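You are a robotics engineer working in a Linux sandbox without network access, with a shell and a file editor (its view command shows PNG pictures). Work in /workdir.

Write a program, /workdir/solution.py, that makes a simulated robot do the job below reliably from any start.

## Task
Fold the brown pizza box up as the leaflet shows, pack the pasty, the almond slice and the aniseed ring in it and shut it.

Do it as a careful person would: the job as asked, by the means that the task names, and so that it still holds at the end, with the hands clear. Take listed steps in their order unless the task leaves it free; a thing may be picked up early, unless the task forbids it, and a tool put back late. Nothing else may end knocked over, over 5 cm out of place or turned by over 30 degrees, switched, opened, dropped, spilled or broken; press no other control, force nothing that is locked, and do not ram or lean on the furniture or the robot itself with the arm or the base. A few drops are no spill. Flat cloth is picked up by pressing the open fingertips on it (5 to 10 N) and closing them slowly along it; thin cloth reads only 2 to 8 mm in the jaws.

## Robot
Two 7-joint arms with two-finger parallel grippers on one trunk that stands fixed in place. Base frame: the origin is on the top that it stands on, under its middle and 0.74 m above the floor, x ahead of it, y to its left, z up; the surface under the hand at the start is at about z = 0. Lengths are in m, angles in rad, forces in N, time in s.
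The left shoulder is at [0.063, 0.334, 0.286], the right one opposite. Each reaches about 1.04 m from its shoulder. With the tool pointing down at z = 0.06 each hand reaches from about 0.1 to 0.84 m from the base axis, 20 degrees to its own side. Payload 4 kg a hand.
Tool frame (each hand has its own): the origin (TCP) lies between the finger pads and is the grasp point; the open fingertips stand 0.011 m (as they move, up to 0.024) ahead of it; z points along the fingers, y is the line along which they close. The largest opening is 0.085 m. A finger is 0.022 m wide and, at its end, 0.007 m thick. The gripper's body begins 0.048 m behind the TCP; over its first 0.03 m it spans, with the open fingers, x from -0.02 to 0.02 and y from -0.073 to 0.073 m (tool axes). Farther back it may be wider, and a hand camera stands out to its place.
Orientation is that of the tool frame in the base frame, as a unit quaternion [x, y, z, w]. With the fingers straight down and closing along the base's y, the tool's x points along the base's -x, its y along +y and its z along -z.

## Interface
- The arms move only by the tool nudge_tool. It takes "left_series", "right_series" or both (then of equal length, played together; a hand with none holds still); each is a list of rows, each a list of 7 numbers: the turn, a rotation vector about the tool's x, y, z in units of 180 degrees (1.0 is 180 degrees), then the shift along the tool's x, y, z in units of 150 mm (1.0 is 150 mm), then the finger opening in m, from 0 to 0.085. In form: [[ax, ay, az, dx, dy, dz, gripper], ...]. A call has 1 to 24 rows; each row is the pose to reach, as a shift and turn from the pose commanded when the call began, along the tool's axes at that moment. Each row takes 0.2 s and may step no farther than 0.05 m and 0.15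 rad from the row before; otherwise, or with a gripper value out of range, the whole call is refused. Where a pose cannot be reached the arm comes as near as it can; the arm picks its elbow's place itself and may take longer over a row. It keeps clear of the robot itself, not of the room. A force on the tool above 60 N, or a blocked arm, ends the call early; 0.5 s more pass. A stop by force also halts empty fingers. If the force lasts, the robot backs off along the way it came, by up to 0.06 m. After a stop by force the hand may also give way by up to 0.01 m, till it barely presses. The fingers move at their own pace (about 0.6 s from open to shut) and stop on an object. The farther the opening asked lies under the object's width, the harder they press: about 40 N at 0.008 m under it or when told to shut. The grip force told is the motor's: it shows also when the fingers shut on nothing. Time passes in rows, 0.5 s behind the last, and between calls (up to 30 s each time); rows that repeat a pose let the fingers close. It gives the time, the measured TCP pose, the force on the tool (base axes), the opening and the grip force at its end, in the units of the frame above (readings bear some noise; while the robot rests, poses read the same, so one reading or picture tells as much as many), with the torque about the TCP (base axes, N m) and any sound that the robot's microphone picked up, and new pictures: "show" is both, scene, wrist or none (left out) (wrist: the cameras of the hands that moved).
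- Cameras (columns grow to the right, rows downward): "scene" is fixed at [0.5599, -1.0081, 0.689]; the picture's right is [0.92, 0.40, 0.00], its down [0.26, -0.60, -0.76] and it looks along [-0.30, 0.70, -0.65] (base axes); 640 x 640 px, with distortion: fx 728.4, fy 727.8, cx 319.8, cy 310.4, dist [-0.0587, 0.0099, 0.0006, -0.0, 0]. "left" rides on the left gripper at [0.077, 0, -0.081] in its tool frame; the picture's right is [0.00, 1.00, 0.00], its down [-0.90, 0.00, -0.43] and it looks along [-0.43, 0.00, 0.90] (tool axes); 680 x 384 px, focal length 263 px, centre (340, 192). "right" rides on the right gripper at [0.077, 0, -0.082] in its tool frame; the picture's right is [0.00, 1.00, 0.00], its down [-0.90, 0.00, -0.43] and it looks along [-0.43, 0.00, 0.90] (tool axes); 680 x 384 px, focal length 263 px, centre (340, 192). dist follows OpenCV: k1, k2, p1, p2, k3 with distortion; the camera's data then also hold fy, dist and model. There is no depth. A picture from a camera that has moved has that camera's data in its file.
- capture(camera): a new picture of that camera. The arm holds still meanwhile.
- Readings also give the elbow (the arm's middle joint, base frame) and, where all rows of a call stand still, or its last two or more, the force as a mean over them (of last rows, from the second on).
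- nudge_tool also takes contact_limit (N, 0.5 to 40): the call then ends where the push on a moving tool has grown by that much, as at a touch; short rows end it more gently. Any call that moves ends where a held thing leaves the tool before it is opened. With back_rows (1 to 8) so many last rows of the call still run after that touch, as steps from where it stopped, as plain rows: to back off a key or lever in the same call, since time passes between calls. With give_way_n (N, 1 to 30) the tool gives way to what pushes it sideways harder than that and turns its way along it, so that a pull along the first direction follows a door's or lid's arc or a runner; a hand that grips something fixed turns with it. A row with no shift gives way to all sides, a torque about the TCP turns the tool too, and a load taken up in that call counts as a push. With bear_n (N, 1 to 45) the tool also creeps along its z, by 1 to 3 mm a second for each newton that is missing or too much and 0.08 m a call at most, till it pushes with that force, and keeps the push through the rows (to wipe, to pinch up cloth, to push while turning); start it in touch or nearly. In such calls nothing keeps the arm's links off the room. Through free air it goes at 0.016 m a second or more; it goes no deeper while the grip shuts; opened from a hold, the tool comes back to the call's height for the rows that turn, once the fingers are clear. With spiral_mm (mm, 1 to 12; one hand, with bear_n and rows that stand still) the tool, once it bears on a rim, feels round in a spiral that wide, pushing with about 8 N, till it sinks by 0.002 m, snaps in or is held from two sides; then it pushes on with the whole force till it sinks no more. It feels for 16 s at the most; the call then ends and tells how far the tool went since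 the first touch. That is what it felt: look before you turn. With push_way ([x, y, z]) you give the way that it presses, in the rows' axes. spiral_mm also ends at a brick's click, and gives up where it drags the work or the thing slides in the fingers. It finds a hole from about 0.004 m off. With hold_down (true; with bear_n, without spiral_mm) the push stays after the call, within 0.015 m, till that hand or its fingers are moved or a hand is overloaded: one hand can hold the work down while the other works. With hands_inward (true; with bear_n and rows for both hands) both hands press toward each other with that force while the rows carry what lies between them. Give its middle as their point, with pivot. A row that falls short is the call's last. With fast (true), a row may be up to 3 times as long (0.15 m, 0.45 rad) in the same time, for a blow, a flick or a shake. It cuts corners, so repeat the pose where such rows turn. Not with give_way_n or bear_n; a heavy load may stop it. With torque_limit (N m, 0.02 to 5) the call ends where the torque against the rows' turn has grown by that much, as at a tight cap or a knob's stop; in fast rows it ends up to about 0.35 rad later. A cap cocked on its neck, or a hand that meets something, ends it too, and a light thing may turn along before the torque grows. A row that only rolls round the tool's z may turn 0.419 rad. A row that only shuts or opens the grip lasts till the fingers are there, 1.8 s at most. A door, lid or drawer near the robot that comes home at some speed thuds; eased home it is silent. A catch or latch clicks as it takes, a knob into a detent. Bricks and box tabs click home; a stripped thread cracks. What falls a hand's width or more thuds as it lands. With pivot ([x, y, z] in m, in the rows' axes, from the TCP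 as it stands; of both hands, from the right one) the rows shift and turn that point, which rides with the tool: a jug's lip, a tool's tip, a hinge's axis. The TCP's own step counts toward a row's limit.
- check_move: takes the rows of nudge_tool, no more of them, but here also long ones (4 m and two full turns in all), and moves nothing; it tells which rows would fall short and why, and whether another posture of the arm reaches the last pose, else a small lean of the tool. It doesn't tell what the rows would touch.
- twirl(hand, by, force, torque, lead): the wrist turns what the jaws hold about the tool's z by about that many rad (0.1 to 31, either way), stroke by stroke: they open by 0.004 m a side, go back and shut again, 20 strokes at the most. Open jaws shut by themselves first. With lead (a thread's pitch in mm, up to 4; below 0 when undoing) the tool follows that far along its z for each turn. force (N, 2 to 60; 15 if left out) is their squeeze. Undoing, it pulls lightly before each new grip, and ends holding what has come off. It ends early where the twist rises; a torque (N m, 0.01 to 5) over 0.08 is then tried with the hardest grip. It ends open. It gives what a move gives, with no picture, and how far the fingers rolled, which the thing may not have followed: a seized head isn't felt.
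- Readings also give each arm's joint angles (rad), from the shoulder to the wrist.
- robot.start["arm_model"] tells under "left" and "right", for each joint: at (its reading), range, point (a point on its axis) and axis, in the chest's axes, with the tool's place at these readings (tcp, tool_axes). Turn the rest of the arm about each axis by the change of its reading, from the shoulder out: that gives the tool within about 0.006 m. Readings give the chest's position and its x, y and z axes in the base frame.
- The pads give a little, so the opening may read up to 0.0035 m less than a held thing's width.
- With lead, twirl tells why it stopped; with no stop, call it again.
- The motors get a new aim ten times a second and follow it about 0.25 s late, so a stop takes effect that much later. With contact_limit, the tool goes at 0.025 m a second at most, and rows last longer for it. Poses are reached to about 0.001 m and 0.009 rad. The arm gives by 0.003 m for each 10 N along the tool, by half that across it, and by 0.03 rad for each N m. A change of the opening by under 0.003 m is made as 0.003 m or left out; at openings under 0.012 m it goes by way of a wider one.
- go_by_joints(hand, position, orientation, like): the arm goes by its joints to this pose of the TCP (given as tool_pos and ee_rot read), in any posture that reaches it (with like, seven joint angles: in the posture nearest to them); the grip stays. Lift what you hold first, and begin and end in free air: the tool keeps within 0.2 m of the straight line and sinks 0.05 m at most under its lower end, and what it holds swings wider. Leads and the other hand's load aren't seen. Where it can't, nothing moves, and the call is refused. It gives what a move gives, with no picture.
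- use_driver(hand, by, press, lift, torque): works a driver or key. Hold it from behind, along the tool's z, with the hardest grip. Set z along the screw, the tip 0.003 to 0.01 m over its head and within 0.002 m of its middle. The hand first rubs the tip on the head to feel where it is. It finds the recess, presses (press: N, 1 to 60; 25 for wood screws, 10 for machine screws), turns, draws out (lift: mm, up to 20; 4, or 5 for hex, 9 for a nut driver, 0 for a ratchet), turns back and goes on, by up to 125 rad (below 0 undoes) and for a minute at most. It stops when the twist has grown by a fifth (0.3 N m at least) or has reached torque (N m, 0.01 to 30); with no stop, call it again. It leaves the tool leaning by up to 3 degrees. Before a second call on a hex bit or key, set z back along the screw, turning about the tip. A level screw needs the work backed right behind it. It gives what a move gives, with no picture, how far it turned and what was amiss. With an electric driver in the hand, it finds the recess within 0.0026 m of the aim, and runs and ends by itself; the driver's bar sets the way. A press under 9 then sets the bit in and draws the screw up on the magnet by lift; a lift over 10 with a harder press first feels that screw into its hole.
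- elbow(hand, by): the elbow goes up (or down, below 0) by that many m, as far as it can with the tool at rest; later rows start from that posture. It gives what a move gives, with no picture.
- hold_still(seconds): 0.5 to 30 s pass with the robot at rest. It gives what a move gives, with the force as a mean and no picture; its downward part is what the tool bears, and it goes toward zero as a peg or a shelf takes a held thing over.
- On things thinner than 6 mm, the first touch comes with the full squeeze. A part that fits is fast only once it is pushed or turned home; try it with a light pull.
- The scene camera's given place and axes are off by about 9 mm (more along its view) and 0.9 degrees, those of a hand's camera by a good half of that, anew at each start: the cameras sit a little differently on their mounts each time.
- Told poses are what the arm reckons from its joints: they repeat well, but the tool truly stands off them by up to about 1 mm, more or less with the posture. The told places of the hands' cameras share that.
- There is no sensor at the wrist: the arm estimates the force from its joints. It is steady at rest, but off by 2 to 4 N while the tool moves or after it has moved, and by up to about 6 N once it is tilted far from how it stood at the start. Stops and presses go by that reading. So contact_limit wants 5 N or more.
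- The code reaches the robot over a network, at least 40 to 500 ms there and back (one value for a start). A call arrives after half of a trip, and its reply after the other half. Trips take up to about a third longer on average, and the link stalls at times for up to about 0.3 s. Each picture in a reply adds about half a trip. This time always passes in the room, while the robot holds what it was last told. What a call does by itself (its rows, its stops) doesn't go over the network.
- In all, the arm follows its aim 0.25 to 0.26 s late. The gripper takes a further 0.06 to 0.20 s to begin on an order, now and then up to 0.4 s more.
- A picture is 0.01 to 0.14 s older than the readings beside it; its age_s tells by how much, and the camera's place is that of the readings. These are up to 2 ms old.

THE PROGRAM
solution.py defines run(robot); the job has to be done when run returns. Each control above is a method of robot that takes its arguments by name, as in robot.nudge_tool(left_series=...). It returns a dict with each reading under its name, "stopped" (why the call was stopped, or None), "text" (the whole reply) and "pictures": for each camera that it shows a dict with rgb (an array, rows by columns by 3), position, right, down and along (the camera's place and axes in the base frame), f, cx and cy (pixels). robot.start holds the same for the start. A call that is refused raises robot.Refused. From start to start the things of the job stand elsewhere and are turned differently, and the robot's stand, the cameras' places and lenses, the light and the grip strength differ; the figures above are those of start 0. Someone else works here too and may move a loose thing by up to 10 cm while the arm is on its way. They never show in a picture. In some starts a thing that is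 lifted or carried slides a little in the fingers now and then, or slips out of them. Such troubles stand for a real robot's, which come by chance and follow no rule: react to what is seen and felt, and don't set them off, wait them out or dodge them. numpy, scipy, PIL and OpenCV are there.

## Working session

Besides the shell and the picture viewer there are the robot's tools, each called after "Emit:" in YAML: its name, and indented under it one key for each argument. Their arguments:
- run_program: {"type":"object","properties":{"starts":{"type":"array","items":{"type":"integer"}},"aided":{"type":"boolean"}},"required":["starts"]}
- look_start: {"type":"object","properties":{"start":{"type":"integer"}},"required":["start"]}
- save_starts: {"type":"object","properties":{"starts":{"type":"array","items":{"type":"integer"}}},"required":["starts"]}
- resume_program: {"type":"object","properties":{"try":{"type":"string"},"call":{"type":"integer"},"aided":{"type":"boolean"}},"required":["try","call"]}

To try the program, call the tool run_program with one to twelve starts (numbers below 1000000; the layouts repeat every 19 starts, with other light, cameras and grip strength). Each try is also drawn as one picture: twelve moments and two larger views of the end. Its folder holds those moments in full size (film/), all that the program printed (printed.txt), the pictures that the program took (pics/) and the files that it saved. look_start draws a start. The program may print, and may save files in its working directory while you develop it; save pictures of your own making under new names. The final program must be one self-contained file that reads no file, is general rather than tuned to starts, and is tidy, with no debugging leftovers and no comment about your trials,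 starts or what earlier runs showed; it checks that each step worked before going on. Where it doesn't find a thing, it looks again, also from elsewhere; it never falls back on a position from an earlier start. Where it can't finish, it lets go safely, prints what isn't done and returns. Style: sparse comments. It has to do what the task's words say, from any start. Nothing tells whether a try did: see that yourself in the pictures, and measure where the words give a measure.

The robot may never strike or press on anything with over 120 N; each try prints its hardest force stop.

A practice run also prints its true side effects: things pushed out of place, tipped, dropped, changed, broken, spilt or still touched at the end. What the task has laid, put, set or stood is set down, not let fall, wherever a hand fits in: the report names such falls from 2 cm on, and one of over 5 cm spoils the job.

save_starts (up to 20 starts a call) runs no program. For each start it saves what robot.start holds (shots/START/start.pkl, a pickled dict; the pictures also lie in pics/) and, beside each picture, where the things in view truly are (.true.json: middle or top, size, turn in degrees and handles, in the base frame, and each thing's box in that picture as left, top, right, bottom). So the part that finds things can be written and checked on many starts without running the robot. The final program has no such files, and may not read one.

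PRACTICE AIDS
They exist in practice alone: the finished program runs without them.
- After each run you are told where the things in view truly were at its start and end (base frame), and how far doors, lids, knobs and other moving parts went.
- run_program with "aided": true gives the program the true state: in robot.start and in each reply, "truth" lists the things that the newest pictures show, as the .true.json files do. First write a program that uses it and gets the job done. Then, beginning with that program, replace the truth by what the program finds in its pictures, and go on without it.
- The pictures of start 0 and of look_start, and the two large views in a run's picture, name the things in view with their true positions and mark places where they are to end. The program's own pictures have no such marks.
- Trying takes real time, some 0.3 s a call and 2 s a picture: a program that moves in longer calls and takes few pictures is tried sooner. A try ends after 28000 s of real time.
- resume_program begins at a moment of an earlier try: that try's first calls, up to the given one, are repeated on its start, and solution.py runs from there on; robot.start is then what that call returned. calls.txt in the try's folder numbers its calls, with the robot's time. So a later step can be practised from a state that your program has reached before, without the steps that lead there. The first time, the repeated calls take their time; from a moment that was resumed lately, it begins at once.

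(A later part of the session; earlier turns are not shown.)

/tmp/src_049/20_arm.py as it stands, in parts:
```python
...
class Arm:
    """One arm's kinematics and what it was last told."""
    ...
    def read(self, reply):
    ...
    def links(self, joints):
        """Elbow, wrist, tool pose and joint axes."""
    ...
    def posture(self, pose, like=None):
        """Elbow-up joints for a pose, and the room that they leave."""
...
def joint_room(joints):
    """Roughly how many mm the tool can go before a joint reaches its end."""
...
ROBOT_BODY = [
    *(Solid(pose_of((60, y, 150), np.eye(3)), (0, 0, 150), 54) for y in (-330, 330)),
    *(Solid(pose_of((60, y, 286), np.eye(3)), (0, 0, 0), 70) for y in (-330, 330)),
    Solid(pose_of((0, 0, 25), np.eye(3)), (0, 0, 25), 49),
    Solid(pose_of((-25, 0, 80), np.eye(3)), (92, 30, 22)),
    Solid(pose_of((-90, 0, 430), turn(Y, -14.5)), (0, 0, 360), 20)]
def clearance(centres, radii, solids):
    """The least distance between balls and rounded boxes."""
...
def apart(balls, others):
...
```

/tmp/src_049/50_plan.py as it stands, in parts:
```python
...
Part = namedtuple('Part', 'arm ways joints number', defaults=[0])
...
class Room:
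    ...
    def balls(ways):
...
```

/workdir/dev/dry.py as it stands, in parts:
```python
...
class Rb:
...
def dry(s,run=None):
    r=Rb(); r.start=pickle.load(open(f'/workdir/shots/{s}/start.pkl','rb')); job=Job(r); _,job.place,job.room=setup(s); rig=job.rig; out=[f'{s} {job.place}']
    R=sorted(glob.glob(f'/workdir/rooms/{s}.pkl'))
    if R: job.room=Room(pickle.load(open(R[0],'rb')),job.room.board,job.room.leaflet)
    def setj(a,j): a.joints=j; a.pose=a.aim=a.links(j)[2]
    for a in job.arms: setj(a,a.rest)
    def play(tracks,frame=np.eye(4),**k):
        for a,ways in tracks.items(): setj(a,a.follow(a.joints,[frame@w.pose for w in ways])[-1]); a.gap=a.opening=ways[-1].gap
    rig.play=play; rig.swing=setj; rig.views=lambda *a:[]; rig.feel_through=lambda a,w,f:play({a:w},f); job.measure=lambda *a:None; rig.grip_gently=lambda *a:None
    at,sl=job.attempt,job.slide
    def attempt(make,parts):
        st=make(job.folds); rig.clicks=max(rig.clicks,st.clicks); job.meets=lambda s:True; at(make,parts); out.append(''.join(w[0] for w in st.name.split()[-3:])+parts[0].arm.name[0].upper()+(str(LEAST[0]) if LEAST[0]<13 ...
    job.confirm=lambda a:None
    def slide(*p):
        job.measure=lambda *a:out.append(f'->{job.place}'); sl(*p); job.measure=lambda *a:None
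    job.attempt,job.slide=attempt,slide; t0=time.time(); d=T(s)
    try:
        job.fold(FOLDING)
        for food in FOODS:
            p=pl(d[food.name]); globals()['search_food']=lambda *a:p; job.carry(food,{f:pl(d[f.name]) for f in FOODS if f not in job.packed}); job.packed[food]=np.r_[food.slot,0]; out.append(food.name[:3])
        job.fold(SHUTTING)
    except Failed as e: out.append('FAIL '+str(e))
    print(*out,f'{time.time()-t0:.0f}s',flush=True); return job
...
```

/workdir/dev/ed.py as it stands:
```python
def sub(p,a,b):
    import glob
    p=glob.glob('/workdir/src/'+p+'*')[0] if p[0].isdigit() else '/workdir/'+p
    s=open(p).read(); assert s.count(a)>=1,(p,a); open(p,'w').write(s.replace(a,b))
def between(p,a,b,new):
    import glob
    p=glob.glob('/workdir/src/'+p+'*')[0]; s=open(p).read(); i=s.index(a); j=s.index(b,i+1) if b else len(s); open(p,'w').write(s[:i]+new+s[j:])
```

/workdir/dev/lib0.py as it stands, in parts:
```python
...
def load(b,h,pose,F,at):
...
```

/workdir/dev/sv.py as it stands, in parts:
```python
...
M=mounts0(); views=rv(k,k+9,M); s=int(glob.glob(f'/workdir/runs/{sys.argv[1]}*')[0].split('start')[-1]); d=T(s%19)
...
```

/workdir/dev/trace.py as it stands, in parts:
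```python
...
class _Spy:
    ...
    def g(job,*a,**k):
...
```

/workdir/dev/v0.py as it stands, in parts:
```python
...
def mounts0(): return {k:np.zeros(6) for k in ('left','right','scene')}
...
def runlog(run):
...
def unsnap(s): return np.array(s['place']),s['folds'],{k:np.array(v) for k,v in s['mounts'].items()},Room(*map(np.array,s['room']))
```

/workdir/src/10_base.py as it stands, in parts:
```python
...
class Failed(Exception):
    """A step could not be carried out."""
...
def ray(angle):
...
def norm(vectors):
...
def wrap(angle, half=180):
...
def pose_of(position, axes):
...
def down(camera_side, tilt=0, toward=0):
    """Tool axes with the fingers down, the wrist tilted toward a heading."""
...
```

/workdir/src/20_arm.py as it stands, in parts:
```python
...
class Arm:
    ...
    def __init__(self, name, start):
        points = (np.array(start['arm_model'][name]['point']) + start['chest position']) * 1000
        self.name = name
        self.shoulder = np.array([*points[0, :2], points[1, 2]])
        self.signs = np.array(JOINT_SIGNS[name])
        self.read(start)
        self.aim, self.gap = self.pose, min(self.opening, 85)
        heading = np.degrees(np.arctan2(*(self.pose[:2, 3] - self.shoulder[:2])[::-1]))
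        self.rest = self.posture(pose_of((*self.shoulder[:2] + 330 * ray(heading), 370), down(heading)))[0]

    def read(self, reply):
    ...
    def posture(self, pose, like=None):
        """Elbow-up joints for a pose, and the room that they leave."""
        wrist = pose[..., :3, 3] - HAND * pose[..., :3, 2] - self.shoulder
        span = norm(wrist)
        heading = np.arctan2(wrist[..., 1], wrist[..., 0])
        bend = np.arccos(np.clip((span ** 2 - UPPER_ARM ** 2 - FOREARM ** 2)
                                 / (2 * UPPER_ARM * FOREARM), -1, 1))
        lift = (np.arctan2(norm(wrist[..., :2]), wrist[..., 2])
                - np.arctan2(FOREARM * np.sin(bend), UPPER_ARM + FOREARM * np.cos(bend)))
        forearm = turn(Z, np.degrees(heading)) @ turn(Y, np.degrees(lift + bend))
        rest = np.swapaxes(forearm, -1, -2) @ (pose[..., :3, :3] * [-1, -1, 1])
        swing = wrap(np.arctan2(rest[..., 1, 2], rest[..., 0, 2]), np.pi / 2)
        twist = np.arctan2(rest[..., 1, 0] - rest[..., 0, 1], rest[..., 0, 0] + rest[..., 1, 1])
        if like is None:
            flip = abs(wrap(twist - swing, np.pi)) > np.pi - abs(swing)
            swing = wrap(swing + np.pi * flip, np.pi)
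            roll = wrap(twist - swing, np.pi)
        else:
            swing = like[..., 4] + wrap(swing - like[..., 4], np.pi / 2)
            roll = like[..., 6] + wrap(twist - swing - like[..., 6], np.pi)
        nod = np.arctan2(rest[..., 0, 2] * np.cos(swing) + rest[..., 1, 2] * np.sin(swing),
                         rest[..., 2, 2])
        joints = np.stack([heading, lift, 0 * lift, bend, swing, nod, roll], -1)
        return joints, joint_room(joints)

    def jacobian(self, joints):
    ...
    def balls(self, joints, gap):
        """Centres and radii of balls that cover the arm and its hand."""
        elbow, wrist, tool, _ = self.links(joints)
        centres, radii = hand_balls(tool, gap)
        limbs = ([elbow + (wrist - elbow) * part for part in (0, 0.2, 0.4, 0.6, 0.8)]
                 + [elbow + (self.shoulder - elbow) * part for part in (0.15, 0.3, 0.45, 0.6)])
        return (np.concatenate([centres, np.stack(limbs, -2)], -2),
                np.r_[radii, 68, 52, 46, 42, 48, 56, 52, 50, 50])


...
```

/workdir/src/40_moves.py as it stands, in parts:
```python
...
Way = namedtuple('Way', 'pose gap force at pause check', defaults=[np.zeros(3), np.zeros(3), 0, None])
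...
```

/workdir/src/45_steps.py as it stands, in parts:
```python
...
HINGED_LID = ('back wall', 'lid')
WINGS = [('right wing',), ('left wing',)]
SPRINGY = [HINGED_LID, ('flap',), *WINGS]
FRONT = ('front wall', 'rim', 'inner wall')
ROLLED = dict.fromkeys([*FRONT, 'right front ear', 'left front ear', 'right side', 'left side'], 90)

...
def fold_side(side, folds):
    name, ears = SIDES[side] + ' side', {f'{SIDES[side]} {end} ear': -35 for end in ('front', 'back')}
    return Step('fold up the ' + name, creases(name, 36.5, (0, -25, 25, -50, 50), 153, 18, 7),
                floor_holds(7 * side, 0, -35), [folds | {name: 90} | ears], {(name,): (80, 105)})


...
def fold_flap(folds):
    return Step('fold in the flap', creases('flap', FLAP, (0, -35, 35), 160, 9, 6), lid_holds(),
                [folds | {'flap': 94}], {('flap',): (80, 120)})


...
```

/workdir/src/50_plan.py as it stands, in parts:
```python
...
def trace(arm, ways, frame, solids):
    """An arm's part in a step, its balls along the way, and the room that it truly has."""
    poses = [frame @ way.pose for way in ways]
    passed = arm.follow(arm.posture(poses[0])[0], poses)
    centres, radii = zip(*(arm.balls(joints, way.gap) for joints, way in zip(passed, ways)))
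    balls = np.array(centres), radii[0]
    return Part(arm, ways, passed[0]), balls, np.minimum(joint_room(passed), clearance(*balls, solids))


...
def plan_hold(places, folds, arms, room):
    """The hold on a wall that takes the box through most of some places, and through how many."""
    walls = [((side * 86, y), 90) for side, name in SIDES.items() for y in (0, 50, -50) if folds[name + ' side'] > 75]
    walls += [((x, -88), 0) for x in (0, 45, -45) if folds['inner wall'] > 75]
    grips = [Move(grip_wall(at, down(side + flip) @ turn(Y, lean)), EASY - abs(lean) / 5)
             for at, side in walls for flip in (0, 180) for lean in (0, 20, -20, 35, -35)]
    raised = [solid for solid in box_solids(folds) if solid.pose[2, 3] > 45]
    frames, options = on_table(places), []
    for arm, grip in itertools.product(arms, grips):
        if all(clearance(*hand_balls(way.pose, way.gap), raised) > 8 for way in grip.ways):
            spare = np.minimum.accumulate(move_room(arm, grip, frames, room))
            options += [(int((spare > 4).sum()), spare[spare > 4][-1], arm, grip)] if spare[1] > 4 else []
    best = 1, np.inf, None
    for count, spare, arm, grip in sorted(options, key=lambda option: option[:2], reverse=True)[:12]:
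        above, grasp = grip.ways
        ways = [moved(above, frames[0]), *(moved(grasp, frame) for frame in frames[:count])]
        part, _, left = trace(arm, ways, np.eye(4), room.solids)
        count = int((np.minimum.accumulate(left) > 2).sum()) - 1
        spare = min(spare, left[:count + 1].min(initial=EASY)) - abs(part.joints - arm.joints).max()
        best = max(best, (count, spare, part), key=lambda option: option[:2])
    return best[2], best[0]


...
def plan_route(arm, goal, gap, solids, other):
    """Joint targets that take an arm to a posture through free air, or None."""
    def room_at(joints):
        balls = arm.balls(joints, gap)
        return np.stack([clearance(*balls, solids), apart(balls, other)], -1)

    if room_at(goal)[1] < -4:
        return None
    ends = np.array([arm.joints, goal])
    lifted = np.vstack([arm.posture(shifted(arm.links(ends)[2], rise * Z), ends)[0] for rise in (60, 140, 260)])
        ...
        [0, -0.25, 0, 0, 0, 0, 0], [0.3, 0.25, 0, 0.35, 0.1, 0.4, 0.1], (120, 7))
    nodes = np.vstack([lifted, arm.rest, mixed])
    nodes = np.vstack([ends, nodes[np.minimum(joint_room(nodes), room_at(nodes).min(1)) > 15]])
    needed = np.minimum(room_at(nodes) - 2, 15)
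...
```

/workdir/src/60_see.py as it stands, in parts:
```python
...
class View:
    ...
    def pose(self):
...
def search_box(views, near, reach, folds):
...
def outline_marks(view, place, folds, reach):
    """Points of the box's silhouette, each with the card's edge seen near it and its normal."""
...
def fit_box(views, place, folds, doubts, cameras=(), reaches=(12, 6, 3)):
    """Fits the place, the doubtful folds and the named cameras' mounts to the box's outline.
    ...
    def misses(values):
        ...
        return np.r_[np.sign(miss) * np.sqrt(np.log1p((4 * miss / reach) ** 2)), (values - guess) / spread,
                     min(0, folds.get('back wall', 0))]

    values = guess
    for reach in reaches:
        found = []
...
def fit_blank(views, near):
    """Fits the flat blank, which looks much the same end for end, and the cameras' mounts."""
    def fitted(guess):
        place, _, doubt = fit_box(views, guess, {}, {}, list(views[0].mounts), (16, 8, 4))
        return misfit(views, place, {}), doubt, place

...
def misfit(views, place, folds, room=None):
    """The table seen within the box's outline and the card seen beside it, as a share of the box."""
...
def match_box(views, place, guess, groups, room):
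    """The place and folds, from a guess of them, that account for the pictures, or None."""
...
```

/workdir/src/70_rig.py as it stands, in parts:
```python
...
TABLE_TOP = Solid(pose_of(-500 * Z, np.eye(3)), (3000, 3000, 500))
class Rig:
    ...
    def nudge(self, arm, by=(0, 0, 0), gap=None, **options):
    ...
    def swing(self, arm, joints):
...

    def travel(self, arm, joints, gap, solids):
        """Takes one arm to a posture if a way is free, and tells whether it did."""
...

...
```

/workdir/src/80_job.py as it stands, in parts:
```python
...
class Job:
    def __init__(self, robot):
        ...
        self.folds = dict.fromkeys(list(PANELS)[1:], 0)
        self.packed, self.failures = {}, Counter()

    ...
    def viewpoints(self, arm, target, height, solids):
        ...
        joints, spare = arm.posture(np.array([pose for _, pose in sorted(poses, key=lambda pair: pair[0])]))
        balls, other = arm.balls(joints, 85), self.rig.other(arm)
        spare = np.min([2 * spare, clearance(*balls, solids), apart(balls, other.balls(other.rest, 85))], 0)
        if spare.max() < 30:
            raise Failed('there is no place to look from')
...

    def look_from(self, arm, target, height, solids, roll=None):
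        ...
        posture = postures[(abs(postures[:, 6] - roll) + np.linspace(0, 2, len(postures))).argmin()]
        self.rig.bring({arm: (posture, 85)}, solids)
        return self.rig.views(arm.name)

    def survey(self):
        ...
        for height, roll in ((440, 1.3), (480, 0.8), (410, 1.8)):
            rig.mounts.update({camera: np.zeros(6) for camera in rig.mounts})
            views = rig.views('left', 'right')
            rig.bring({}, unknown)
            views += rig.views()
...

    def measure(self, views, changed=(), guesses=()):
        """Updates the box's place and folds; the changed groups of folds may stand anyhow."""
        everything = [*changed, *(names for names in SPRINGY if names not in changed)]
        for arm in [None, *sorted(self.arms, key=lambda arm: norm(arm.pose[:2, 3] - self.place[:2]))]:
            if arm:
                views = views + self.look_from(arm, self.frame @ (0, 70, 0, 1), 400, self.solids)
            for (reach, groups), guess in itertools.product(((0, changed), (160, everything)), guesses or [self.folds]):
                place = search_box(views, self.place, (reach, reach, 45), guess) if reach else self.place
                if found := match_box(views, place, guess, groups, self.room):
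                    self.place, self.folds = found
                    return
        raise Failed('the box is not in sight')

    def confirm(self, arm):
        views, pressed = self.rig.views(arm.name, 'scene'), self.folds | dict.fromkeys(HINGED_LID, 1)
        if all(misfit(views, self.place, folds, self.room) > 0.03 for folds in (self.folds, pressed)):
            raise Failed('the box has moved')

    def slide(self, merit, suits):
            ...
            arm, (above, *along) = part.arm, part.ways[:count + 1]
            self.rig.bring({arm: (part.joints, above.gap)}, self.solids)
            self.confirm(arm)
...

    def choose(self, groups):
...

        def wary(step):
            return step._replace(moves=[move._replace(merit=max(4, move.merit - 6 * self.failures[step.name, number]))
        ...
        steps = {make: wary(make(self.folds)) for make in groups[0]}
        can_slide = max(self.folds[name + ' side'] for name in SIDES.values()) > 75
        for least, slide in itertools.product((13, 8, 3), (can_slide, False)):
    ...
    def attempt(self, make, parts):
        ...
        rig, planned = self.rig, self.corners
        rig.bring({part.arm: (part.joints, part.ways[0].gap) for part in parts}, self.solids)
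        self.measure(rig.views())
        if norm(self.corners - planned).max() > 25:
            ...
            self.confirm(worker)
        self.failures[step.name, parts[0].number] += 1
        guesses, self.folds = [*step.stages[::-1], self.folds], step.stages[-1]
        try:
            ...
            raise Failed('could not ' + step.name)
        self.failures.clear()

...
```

```bash
cd /workdir; cat > /tmp/a.py <<'E'
exec(open('/workdir/dev/v0.py').read())
st=pickle.load(open('shots/0/start.pkl','rb')); arms=[Arm(h,st) for h in('left','right')]
G=[];N=[]
for d in sorted(glob.glob('runs/0[45]*')):
    try: log,_=pickle.load(open(d+'/log.pkl','rb'))
    except Exception: continue
    for l in log:
        if l['call']=='capture' or 'left_tool_pos' not in l: continue
        for a in arms: a.read(l)
        b=[a.balls(a.joints,min(85,a.opening)) for a in arms]
        (G if l['call']=='go_by_joints' else N).append((round(float(apart(*b))),round(min(float(clearance(*x,ROBOT_BODY)) for x in b)),d[5:],l['n']))
print(sorted(G)[:12]);print(sorted(N)[:8]);print(sorted(G,key=lambda g:g[1])[:6])
L=np.array([1.35, 0.94, -0.0, 1.1, 0.0, 1.11, -0.69])*arms[0].signs; R=np.array([1.64, 0.36, -0.03, 2.38, 0.66, 0.59, -0.83])*arms[1].signs
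a,b=arms[0].balls(L,0),arms[1].balls(R,0); D=norm(a[0][:,None]-b[0])-a[1][:,None]-b[1]; print(D.min(),np.unravel_index(D.argmin(),D.shape))
E
OMP_NUM_THREADS=1 python /tmp/a.py; cat > /tmp/b.py <<'E'
__name__='x'
exec(open('/workdir/dev/dry.py').read())
_pr=plan_route; n=[0]
def plan_route(arm,goal,gap,solids,other):
    r=_pr(arm,goal,gap,solids,other)
    if r is None and n[0]<40:
        n[0]+=1; b=arm.balls(goal,gap); print(arm.name,arm.joints,goal,round(float(clearance(*b,solids))),round(float(apart(b,other))),round(float(clearance(*arm.balls(arm.joints,gap),solids))),flush=True)
    return r
dry(int(sys.argv[1]))
E
OMP_NUM_THREADS=1 timeout 500 sh -c 'python /tmp/b.py 10 | uniq -c | tail -6 & python /tmp/b.py 16 | uniq -c | tail -5; wait'
```

```text
[(-4, 48, '050_start10', 92), (5, 48, '047_start11', 269), (6, 48, '050_start16', 272), (8, 45, '050_start9', 81), (10, 18, '045_start4', 86), (10, 48, '050_start10', 52), (10, 48, '050_start2', 148), (11, 38, '044_start0', 25), (11, 39, '045_start0', 25), (13, 35, '047_start16', 96), (15, 48, '050_start16', 184), (16, 39, '050_start10', 49)]
[(-3, 48, '045_start0', 383), (-3, 48, '045_start0', 384), (2, 48, '050_start10', 59), (4, 48, '047_start11', 270), (8, 11, '047_start10', 41), (8, 45, '050_start9', 82), (9, 11, '047_start10', 42), (10, 11, '045_start10', 39)]
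[(235, 11, '042_start1', 347), (57, 15, '047_start11', 27), (57, 15, '047_start11', 52), (56, 16, '045_start11', 27), (33, 16, '045_start17', 30), (56, 16, '047_start11', 53)]
24.29351085108685 (np.int64(21), np.int64(23))
      1 right [-1.  0.  0.  2.  0.  1.  0.] [ 1.  1.  0.  2.  0.  1. -0.] 48 -50 48
      1 left [-2.  1. -0.  2.  0.  1. -1.] [-1.  0.  0.  2.  0.  1.  0.] 48 -18 38
      1 left [-2.  1. -0.  2.  0.  1. -1.] [-1.  0.  0.  2.  0.  1.  0.] 48 -23 38
      3 right [-1.  0.  0.  2.  0.  1.  0.] [ 1.  1.  0.  2.  0.  1. -0.] 33 -23 48
      1 10 [169.  58. -14.] trsR8 ->[169.  58. -14.] ->[154. 163.  34.] tlsR lbeR rfeL ->[274. 328.  -8.] rbeL lfeR tfwR tfwR tthR ottL tbwL tlbL trwL tlwL itfL tbwL8 ->[169. -92.  64.] pas alm ani ->[289. 238.  76.] itbL tlsL 171s
      2 left [-2.  1.  0.  2. -0.  1.  0.] [3. 1. 0. 2. 1. 1. 0.] 48 322 40
      3 left [-2.  1.  0.  2. -0.  1.  0.] [3. 1. 0. 2. 1. 1. 0.] 48 600 40
      2 left [-2.  1.  0.  2. -0.  1.  0.] [3. 1. 0. 2. 1. 1. 0.] 48 322 40
      3 left [-2.  1.  0.  2. -0.  1.  0.] [3. 1. 0. 2. 1. 1. 0.] 48 600 40
      1 16 [ 189. -168.   20.] tlsL ->[ 189. -183.   50.] trsL rbeL lbeL rfeR ->[ 174. -183.   86.] lfeR tfwR tfwR tthL ottR ->[-141.  -63.   44.] ->[-156.  222.  140.] FAIL the arms find no free way 346s
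```

```bash
cd /workdir; cat > /tmp/a.py <<'E'
exec(open('/workdir/dev/v0.py').read())
st=pickle.load(open('shots/0/start.pkl','rb')); arms=[Arm(h,st) for h in('left','right')]
def segs(a,j):
    e,w,t,_=a.links(j); f=t[:3,3]-140*t[:3,2]; return [np.linspace(p,q,30) for p,q in((a.shoulder,e),(e,w),(w,f),(f,t[:3,3]))]
def D(L,R): return np.array([[norm(p[:,None]-q).min() for q in segs(arms[1],R)] for p in segs(arms[0],L)])
G=[];N=[]
for d in sorted(glob.glob('runs/0[345]*')):
    try: log,_=pickle.load(open(d+'/log.pkl','rb'))
    except Exception: continue
    for l in log:
        if l['call']=='capture' or 'left_tool_pos' not in l: continue
        for a in arms: a.read(l)
        x=D(arms[0].joints,arms[1].joints); (G if l['call']=='go_by_joints' else N).append(np.minimum(x,x.T))
print(np.sort(G,0)[:2].round()); print(np.min(N,0).round())
L=np.array([1.35, 0.94, -0.0, 1.1, 0.0, 1.11, -0.69])*arms[0].signs; R=np.array([1.64, 0.36, -0.03, 2.38, 0.66, 0.59, -0.83])*arms[1].signs
print(D(L,R).round())
E
OMP_NUM_THREADS=1 python /tmp/a.py
```

```text
[[[208. 112. 112. 113.]
  [112. 113. 122.  64.]
  [112. 122. 122. 119.]
  [113.  64. 119.  87.]]

 [[227. 115. 115. 142.]
  [115. 114. 122. 122.]
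  [115. 122. 135. 122.]
  [142. 122. 122. 109.]]]
[[144. 112.  95. 106.]
 [112. 106. 115.  99.]
 [ 95. 115. 132.  90.]
 [106.  99.  90.  56.]]
[[235. 145. 176. 283.]
 [138. 114. 157. 251.]
 [139. 252. 230. 224.]
 [160. 316. 230. 206.]]
```

```bash
cd /workdir; cat > /tmp/e.py <<'E'
exec(open('/workdir/dev/ed.py').read())
sub('20',"np.r_[radii, 68, 52, 46, 42, 48, 56, 52, 50, 50])","np.r_[radii, 68, [59] * 8])")
sub('20','''        self.rest = self.posture(pose_of((*self.shoulder[:2] + 330 * ray(heading), 370), down(heading)))[0]
''','''        self.rests = self.posture(np.array([
            pose_of((*self.shoulder[:2] + out * ray(heading + aside), height), down(heading + aside))
            for aside in (0, 20, -20, 40, -40, 65, -65, 90, -90) for out, height in ((330, 370), (240, 480))]))[0]
''')
sub('20','''        return joints, joint_room(joints)
''','''        return joints, np.minimum(joint_room(joints), 150 * (1.7 - np.sign(self.shoulder[1]) * heading))
''')
sub('50',"return Part(arm, ways, passed[0]), balls,","return Part(arm, ways, passed), balls,")
sub('50',"- abs(part.joints - arm.joints).max()","- abs(part.joints[0] - arm.joints).max()")
sub('50',"nodes = np.vstack([lifted, arm.rest, mixed])","nodes = np.vstack([lifted, arm.rests, mixed])")
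sub('50','''def plan_route(''','''def standing(arm, joints, gap):
    return Part(arm, [Way(arm.links(joints)[2], gap)], joints[None])


def plan_rest(arm, parts, solids):
    """Where an arm can wait, out of the way of what the other does."""
    balls = arm.balls(arm.rests, 85)
    spare = np.minimum(3 * clearance(*balls, solids), 50)
    for part in parts:
        for joints in part.joints:
            spare = np.minimum(spare, apart(balls, part.arm.balls(joints, 85)))
    return standing(arm, arm.rests[spare.argmax()], arm.gap)


def plan_route(''')
between('70','    def travel(','','''    def travel(self, part, solids):
        """Takes an arm to the start of its part if a way is free, and tells whether it did."""
        arm, other, gap = part.arm, self.other(part.arm), part.ways[0].gap
        if gap < arm.gap:
            self.nudge(arm, gap=gap)
        if arm.opening > arm.gap + 2 and arm.squeeze > 2:
            self.nudge(arm, gap=85)
            self.nudge(arm, 50 * Z)
        route = plan_route(arm, part.joints[0], arm.gap, solids + [TABLE_TOP], other.balls(other.joints, other.gap))
        if route is None:
            return False
        try:
            for target in route:
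                if abs(arm.links(target)[2] - arm.aim).max() > 0.02 or abs(target - arm.joints).max() > 0.25:
                    self.swing(arm, target)
        except self.robot.Refused:
            return False
        if gap != arm.gap:
            self.nudge(arm, gap=gap)
        return True

    def bring(self, parts, solids):
        """Takes arms to the starts of their parts; one that has none waits out of the way."""
        busy = {part.arm: part for part in parts}
        goals = {arm: plan_rest(arm, parts, solids) for arm in self.arms if arm not in busy} | busy
        waiting = list(goals)
        for attempt in range(5):
            waiting = [arm for arm in waiting if not self.travel(goals[arm], solids)]
            if not waiting:
                return
            if attempt:
                stuck, other = waiting = [waiting[0], self.other(waiting[0])]
                passage = goals[stuck]._replace(joints=np.linspace(stuck.joints, goals[stuck].joints[0], 9))
                self.travel(plan_rest(other, [passage], solids), solids)
        raise Failed('the arms find no free way')


''')
sub('80','''        balls, other = arm.balls(joints, 85), self.rig.other(arm)
        spare = np.min([2 * spare, clearance(*balls, solids), apart(balls, other.balls(other.rest, 85))], 0)
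''','''        spare = np.minimum(2 * spare, clearance(*arm.balls(joints, 85), solids))
''')
sub('80',"self.rig.bring({arm: (posture, 85)}, solids)","self.rig.bring([standing(arm, posture, 85)], solids)")
sub('80',"rig.bring({}, ","rig.bring([], ")
sub('80',"rig.bring({arm: (part.joints, above.gap)}, self.solids)","rig.bring([part], self.solids)")
sub('80',"        rig.bring({part.arm: (part.joints, part.ways[0].gap) for part in parts}, self.solids)\n","        self.tries.update((make, kind, part.number) for kind, part in zip(('moves', 'helps'), parts))\n        rig.bring(parts, self.solids)\n")
sub('80',"        self.failures[step.name, parts[0].number] += 1\n","")
sub('80',"self.failures.clear()","self.tries.clear()")
sub('80',"self.packed, self.failures =","self.packed, self.tries =")
between('80','        def wary(','        can_slide','''        def fresh(make):
            """The step, with less merit for the ways of doing it that have failed."""
            step = make(self.folds)
            return step._replace(**{kind: [
                move._replace(merit=max(4, move.merit - 6 * self.tries[make, kind, number]))
                for number, move in enumerate(getattr(step, kind))] for kind in ('moves', 'helps')})

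        steps = {make: fresh(make) for make in groups[0]}
''')
between('80','    def measure(','    def confirm(','''    def measure(self, views, changed=(), guesses=()):
        """Updates the box's place and folds; the changed groups of folds may stand anyhow."""
        guesses = guesses or [self.folds]
        springy = [names for names in SPRINGY if names not in changed]
        searches = [(0, changed), (160, [*changed, *(names for names in springy if guesses[0][names[-1]])])]
        near, far = sorted(self.arms, key=lambda arm: norm(arm.pose[:2, 3] - self.place[:2]))
        for arm, last_resort in ((None, []), (near, []), (far, [(400, [*changed, *springy])])):
            if arm:
                with contextlib.suppress(Failed):
                    views = views + self.look_from(arm, self.frame @ (0, 70, 0, 1), 400, self.solids)
            for (reach, groups), guess in itertools.product(searches + last_resort, guesses):
                place = search_box(views, self.place, (reach, reach, reach / 3.5), guess) if reach else self.place
                if found := match_box(views, place, guess, groups, self.room):
                    self.place, self.folds = found
                    return
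        raise Failed('the box is not in sight')

''')
sub('45',"SPRINGY = [HINGED_LID, ('flap',), *WINGS]\n","")
sub('45',"ROLLED = dict","SPRINGY = [HINGED_LID, ('flap',), *WINGS, FRONT[:1]]\nROLLED = dict")
sub('45',"[folds | {name: 90} | ears], {(name,): (80, 105)})","[folds | {name: 45}, folds | {name: 90} | ears],\n                {(name,): (80, 120)})")
sub('45',"[folds | {'flap': 94}]","[folds | {'flap': 45}, folds | {'flap': 94}]")
sub('60',"                     min(0, folds.get('back wall', 0))]","                     np.minimum(0, np.cumsum([folds.get(name, 0) for name in HINGED_LID]))]")
sub('60',"    values = guess\n","    values = np.concatenate([guess[:3 + len(doubts)], *(mounts[camera] for camera in cameras)])\n")
sub('60',"""        place, _, doubt = fit_box(views, guess, {}, {}, list(views[0].mounts), (16, 8, 4))
""","""        mounts = views[0].mounts
        mounts.update({camera: np.zeros(6) for camera in mounts})
        place, _, doubt = fit_box(views, guess, {}, {}, list(mounts), (20, 16, 8, 4))
""")
sub('80',"            rig.mounts.update({camera: np.zeros(6) for camera in rig.mounts})\n","            rig.mounts.update({camera: np.zeros(6) for camera in rig.mounts})\n")
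sub('dev/dry.py',"setj(a,a.rest)","setj(a,a.rests[0])")
E
python /tmp/e.py; grep -n "\.rest\b" src/*.py; cat dev/sv.py; cat > dev/sall.py <<'E'
# redo the survey fits of runs offline; per-camera misfit
exec(open('/workdir/dev/v0.py').read())
np.set_printoptions(precision=1)
for run in sys.argv[1:]:
    log,snaps,rv=runlog(run); s=snaps[0]; place,folds,M0,room=unsnap(s); M=mounts0(); views=rv(0,s['pics'],M)[-11:]
    wrong,doubt,p=fit_blank(views[:-2],place); p,_,_=fit_box(views,p,folds,{},list(M),(8,4,3)); sc=[v for v in views if v.camera=='scene'][0]
    last=[x for x in snaps if x['tag']=='measured' and x['true'][0] is not None][-1]; lv=[v for v in rv(last['pics']-5,last['pics'],M) if v.camera=='scene'][-1]
    tf=last['folds']|{k:t['now'] for k,t in last['true'][1].items() if k in folds}
    print(run,wrap(p-s['true'][0]),M['scene'],M0['scene'],f"{misfit([sc],p,folds,room):.3f} {len(outline_marks(sc,p,folds,3))} | {misfit([lv],last['true'][0],tf,room):.3f} {len(outline_marks(lv,last['true'][0],tf,3))}",flush=True)
E
OMP_NUM_THREADS=1 timeout 560 sh -c 'python dev/sall.py 050_start10 050_start17 050_start16 045_start0 & python dev/sall.py 050_start9 050_start2 050_start11 045_start4; wait'
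```

```text
# replay the survey offline: sv.py RUN [first picture]
exec(open('/workdir/dev/v0.py').read())
log,snaps,rv=runlog(sys.argv[1]); k=int(sys.argv[2]) if len(sys.argv)>2 else 0
M=mounts0(); views=rv(k,k+9,M); s=int(glob.glob(f'/workdir/runs/{sys.argv[1]}*')[0].split('start')[-1]); d=T(s%19)
st=pickle.load(open(f'/workdir/shots/{s%19}/start.pkl','rb')); arms=[Arm(h,st) for h in('left','right')]
middle = np.mean([arm.pose[:3, 3] for arm in arms], 0) * [0.6, 1, 0]
p=search_box(views[:5],middle,(500,650,180),{}); print('first',p,'true',pl(d['brown pizza box']))
t=time.time(); _,doubt,p=fit_blank(views,p); print(time.time()-t); print(p,doubt,misfit(views,p,{}),[round(float(misfit([v],p,{})),3) for v in views],*M.values())
_s=search
def search(*a):
    r=_s(*a); print('  search',r); return r
room=search_room(views,p); print(room and (room.board,room.leaflet), pl(d.get('baking board') or d['almond slice']),pl(d['brown pizza box leaflet']))
out=[]
for v in views[1:]:
    im=draw(v,p,{},1); c=box_cover(v,p,{}); im[v.blue&ndimage.binary_erosion(c,iterations=4)]=(255,0,255)
    out.append(np.pad(cv2.resize(im,(384,384)),((0,0),(0,296),(0,0))) if v.camera=='scene' else im)
cv2.imwrite('/tmp/o.png',cv2.resize(np.vstack([np.hstack(out[i:i+2]) for i in range(0,len(out),2)]),None,fx=.75,fy=.75))
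050_start9 [ 0.6 -0.4 -0.2] [-2.4 -4.8  5.7  0.4 -0.2 -0.2] [-2.5 -4.7  5.7  0.4 -0.2 -0.2] 0.000 169 | 0.000 220
050_start10 [ 0.1 -0.3 -0. ] [ 0.1 -0.2 -3.2  1.4 -0.2  0.6] [ 0.9 -0.4  0.2  0.3  0.6  0.1] 0.000 163 | 0.009 159
050_start2 [ 0.3 -1.2 -0. ] [ -4.9   2.5 -11.1   0.9   0.9  -1.1] [ -5.1   2.4 -11.2   0.9   0.9  -1.1] 0.000 243 | 0.000 315
050_start17 [ 0.4 -0.1  0. ] [  6.6   7.8 -10.1   0.9   1.1  -0.3] [ 5.   4.9 -6.3  0.6  1.   0.2] 0.000 102 | 0.000 218
050_start16 [0.1 0.  0. ] [-3.4  1.6 -4.1 -0.7 -0.3 -0. ] [-3.4  1.5 -4.2 -0.7 -0.3 -0. ] 0.000 189 | 0.012 288
050_start11 [ 0.2 -0.2 -0.1] [ 4.   2.2 16.3  0.3  0.6  0. ] [ 4.   2.2 16.2  0.3  0.6  0. ] 0.000 181 | 0.000 355
045_start4 [ 1.  -0.2 -0.1] [-0.5  3.3 -5.4  0.6  0.1 -0.3] [-0.4  3.3 -5.4  0.6  0.1 -0.3] 0.000 235 | 0.000 452
045_start0 [ 0.6 -0.6  0.1] [ 0.5 -0.4  6.2 -0.  -1.   0.2] [ 0.4 -0.4  6.3 -0.  -1.   0.2] 0.001 309 | 0.000 403
```

```bash
cd /workdir; wc -l src/*.py; ls dev; ls | head -80
```

```text
   87 src/10_base.py
  152 src/20_arm.py
  126 src/30_box.py
  288 src/40_moves.py
  117 src/45_steps.py
  321 src/50_plan.py
  272 src/60_see.py
  157 src/70_rig.py
  286 src/80_job.py
 1806 total
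an1.py
an2.py
an3.py
an4.py
an5.py
armdata.py
build.sh
dry.py
e1.py
e10.py
e11.py
e12.py
e13.py
e14.py
e15.py
e16.py
e17.py
e18.py
e19.py
e2.py
e20.py
e21.py
e22.py
e23.py
e24.py
e3.py
e4.py
e5.py
e6.py
e7.py
e8.py
e9.py
ed.py
fitk.py
kin.py
lg.py
lib0.py
mall.py
maps.py
mk.sh
mr.py
ms.py
resume.py
s1.py
sall.py
sheet.py
sv.py
tr.sh
trace.py
v0.py
v1.py
v2.py
vis.py
x1.py
x2.py
x3.py
x4.py
dev
pics
rooms
runs
shots
solution.py
src
start0
```

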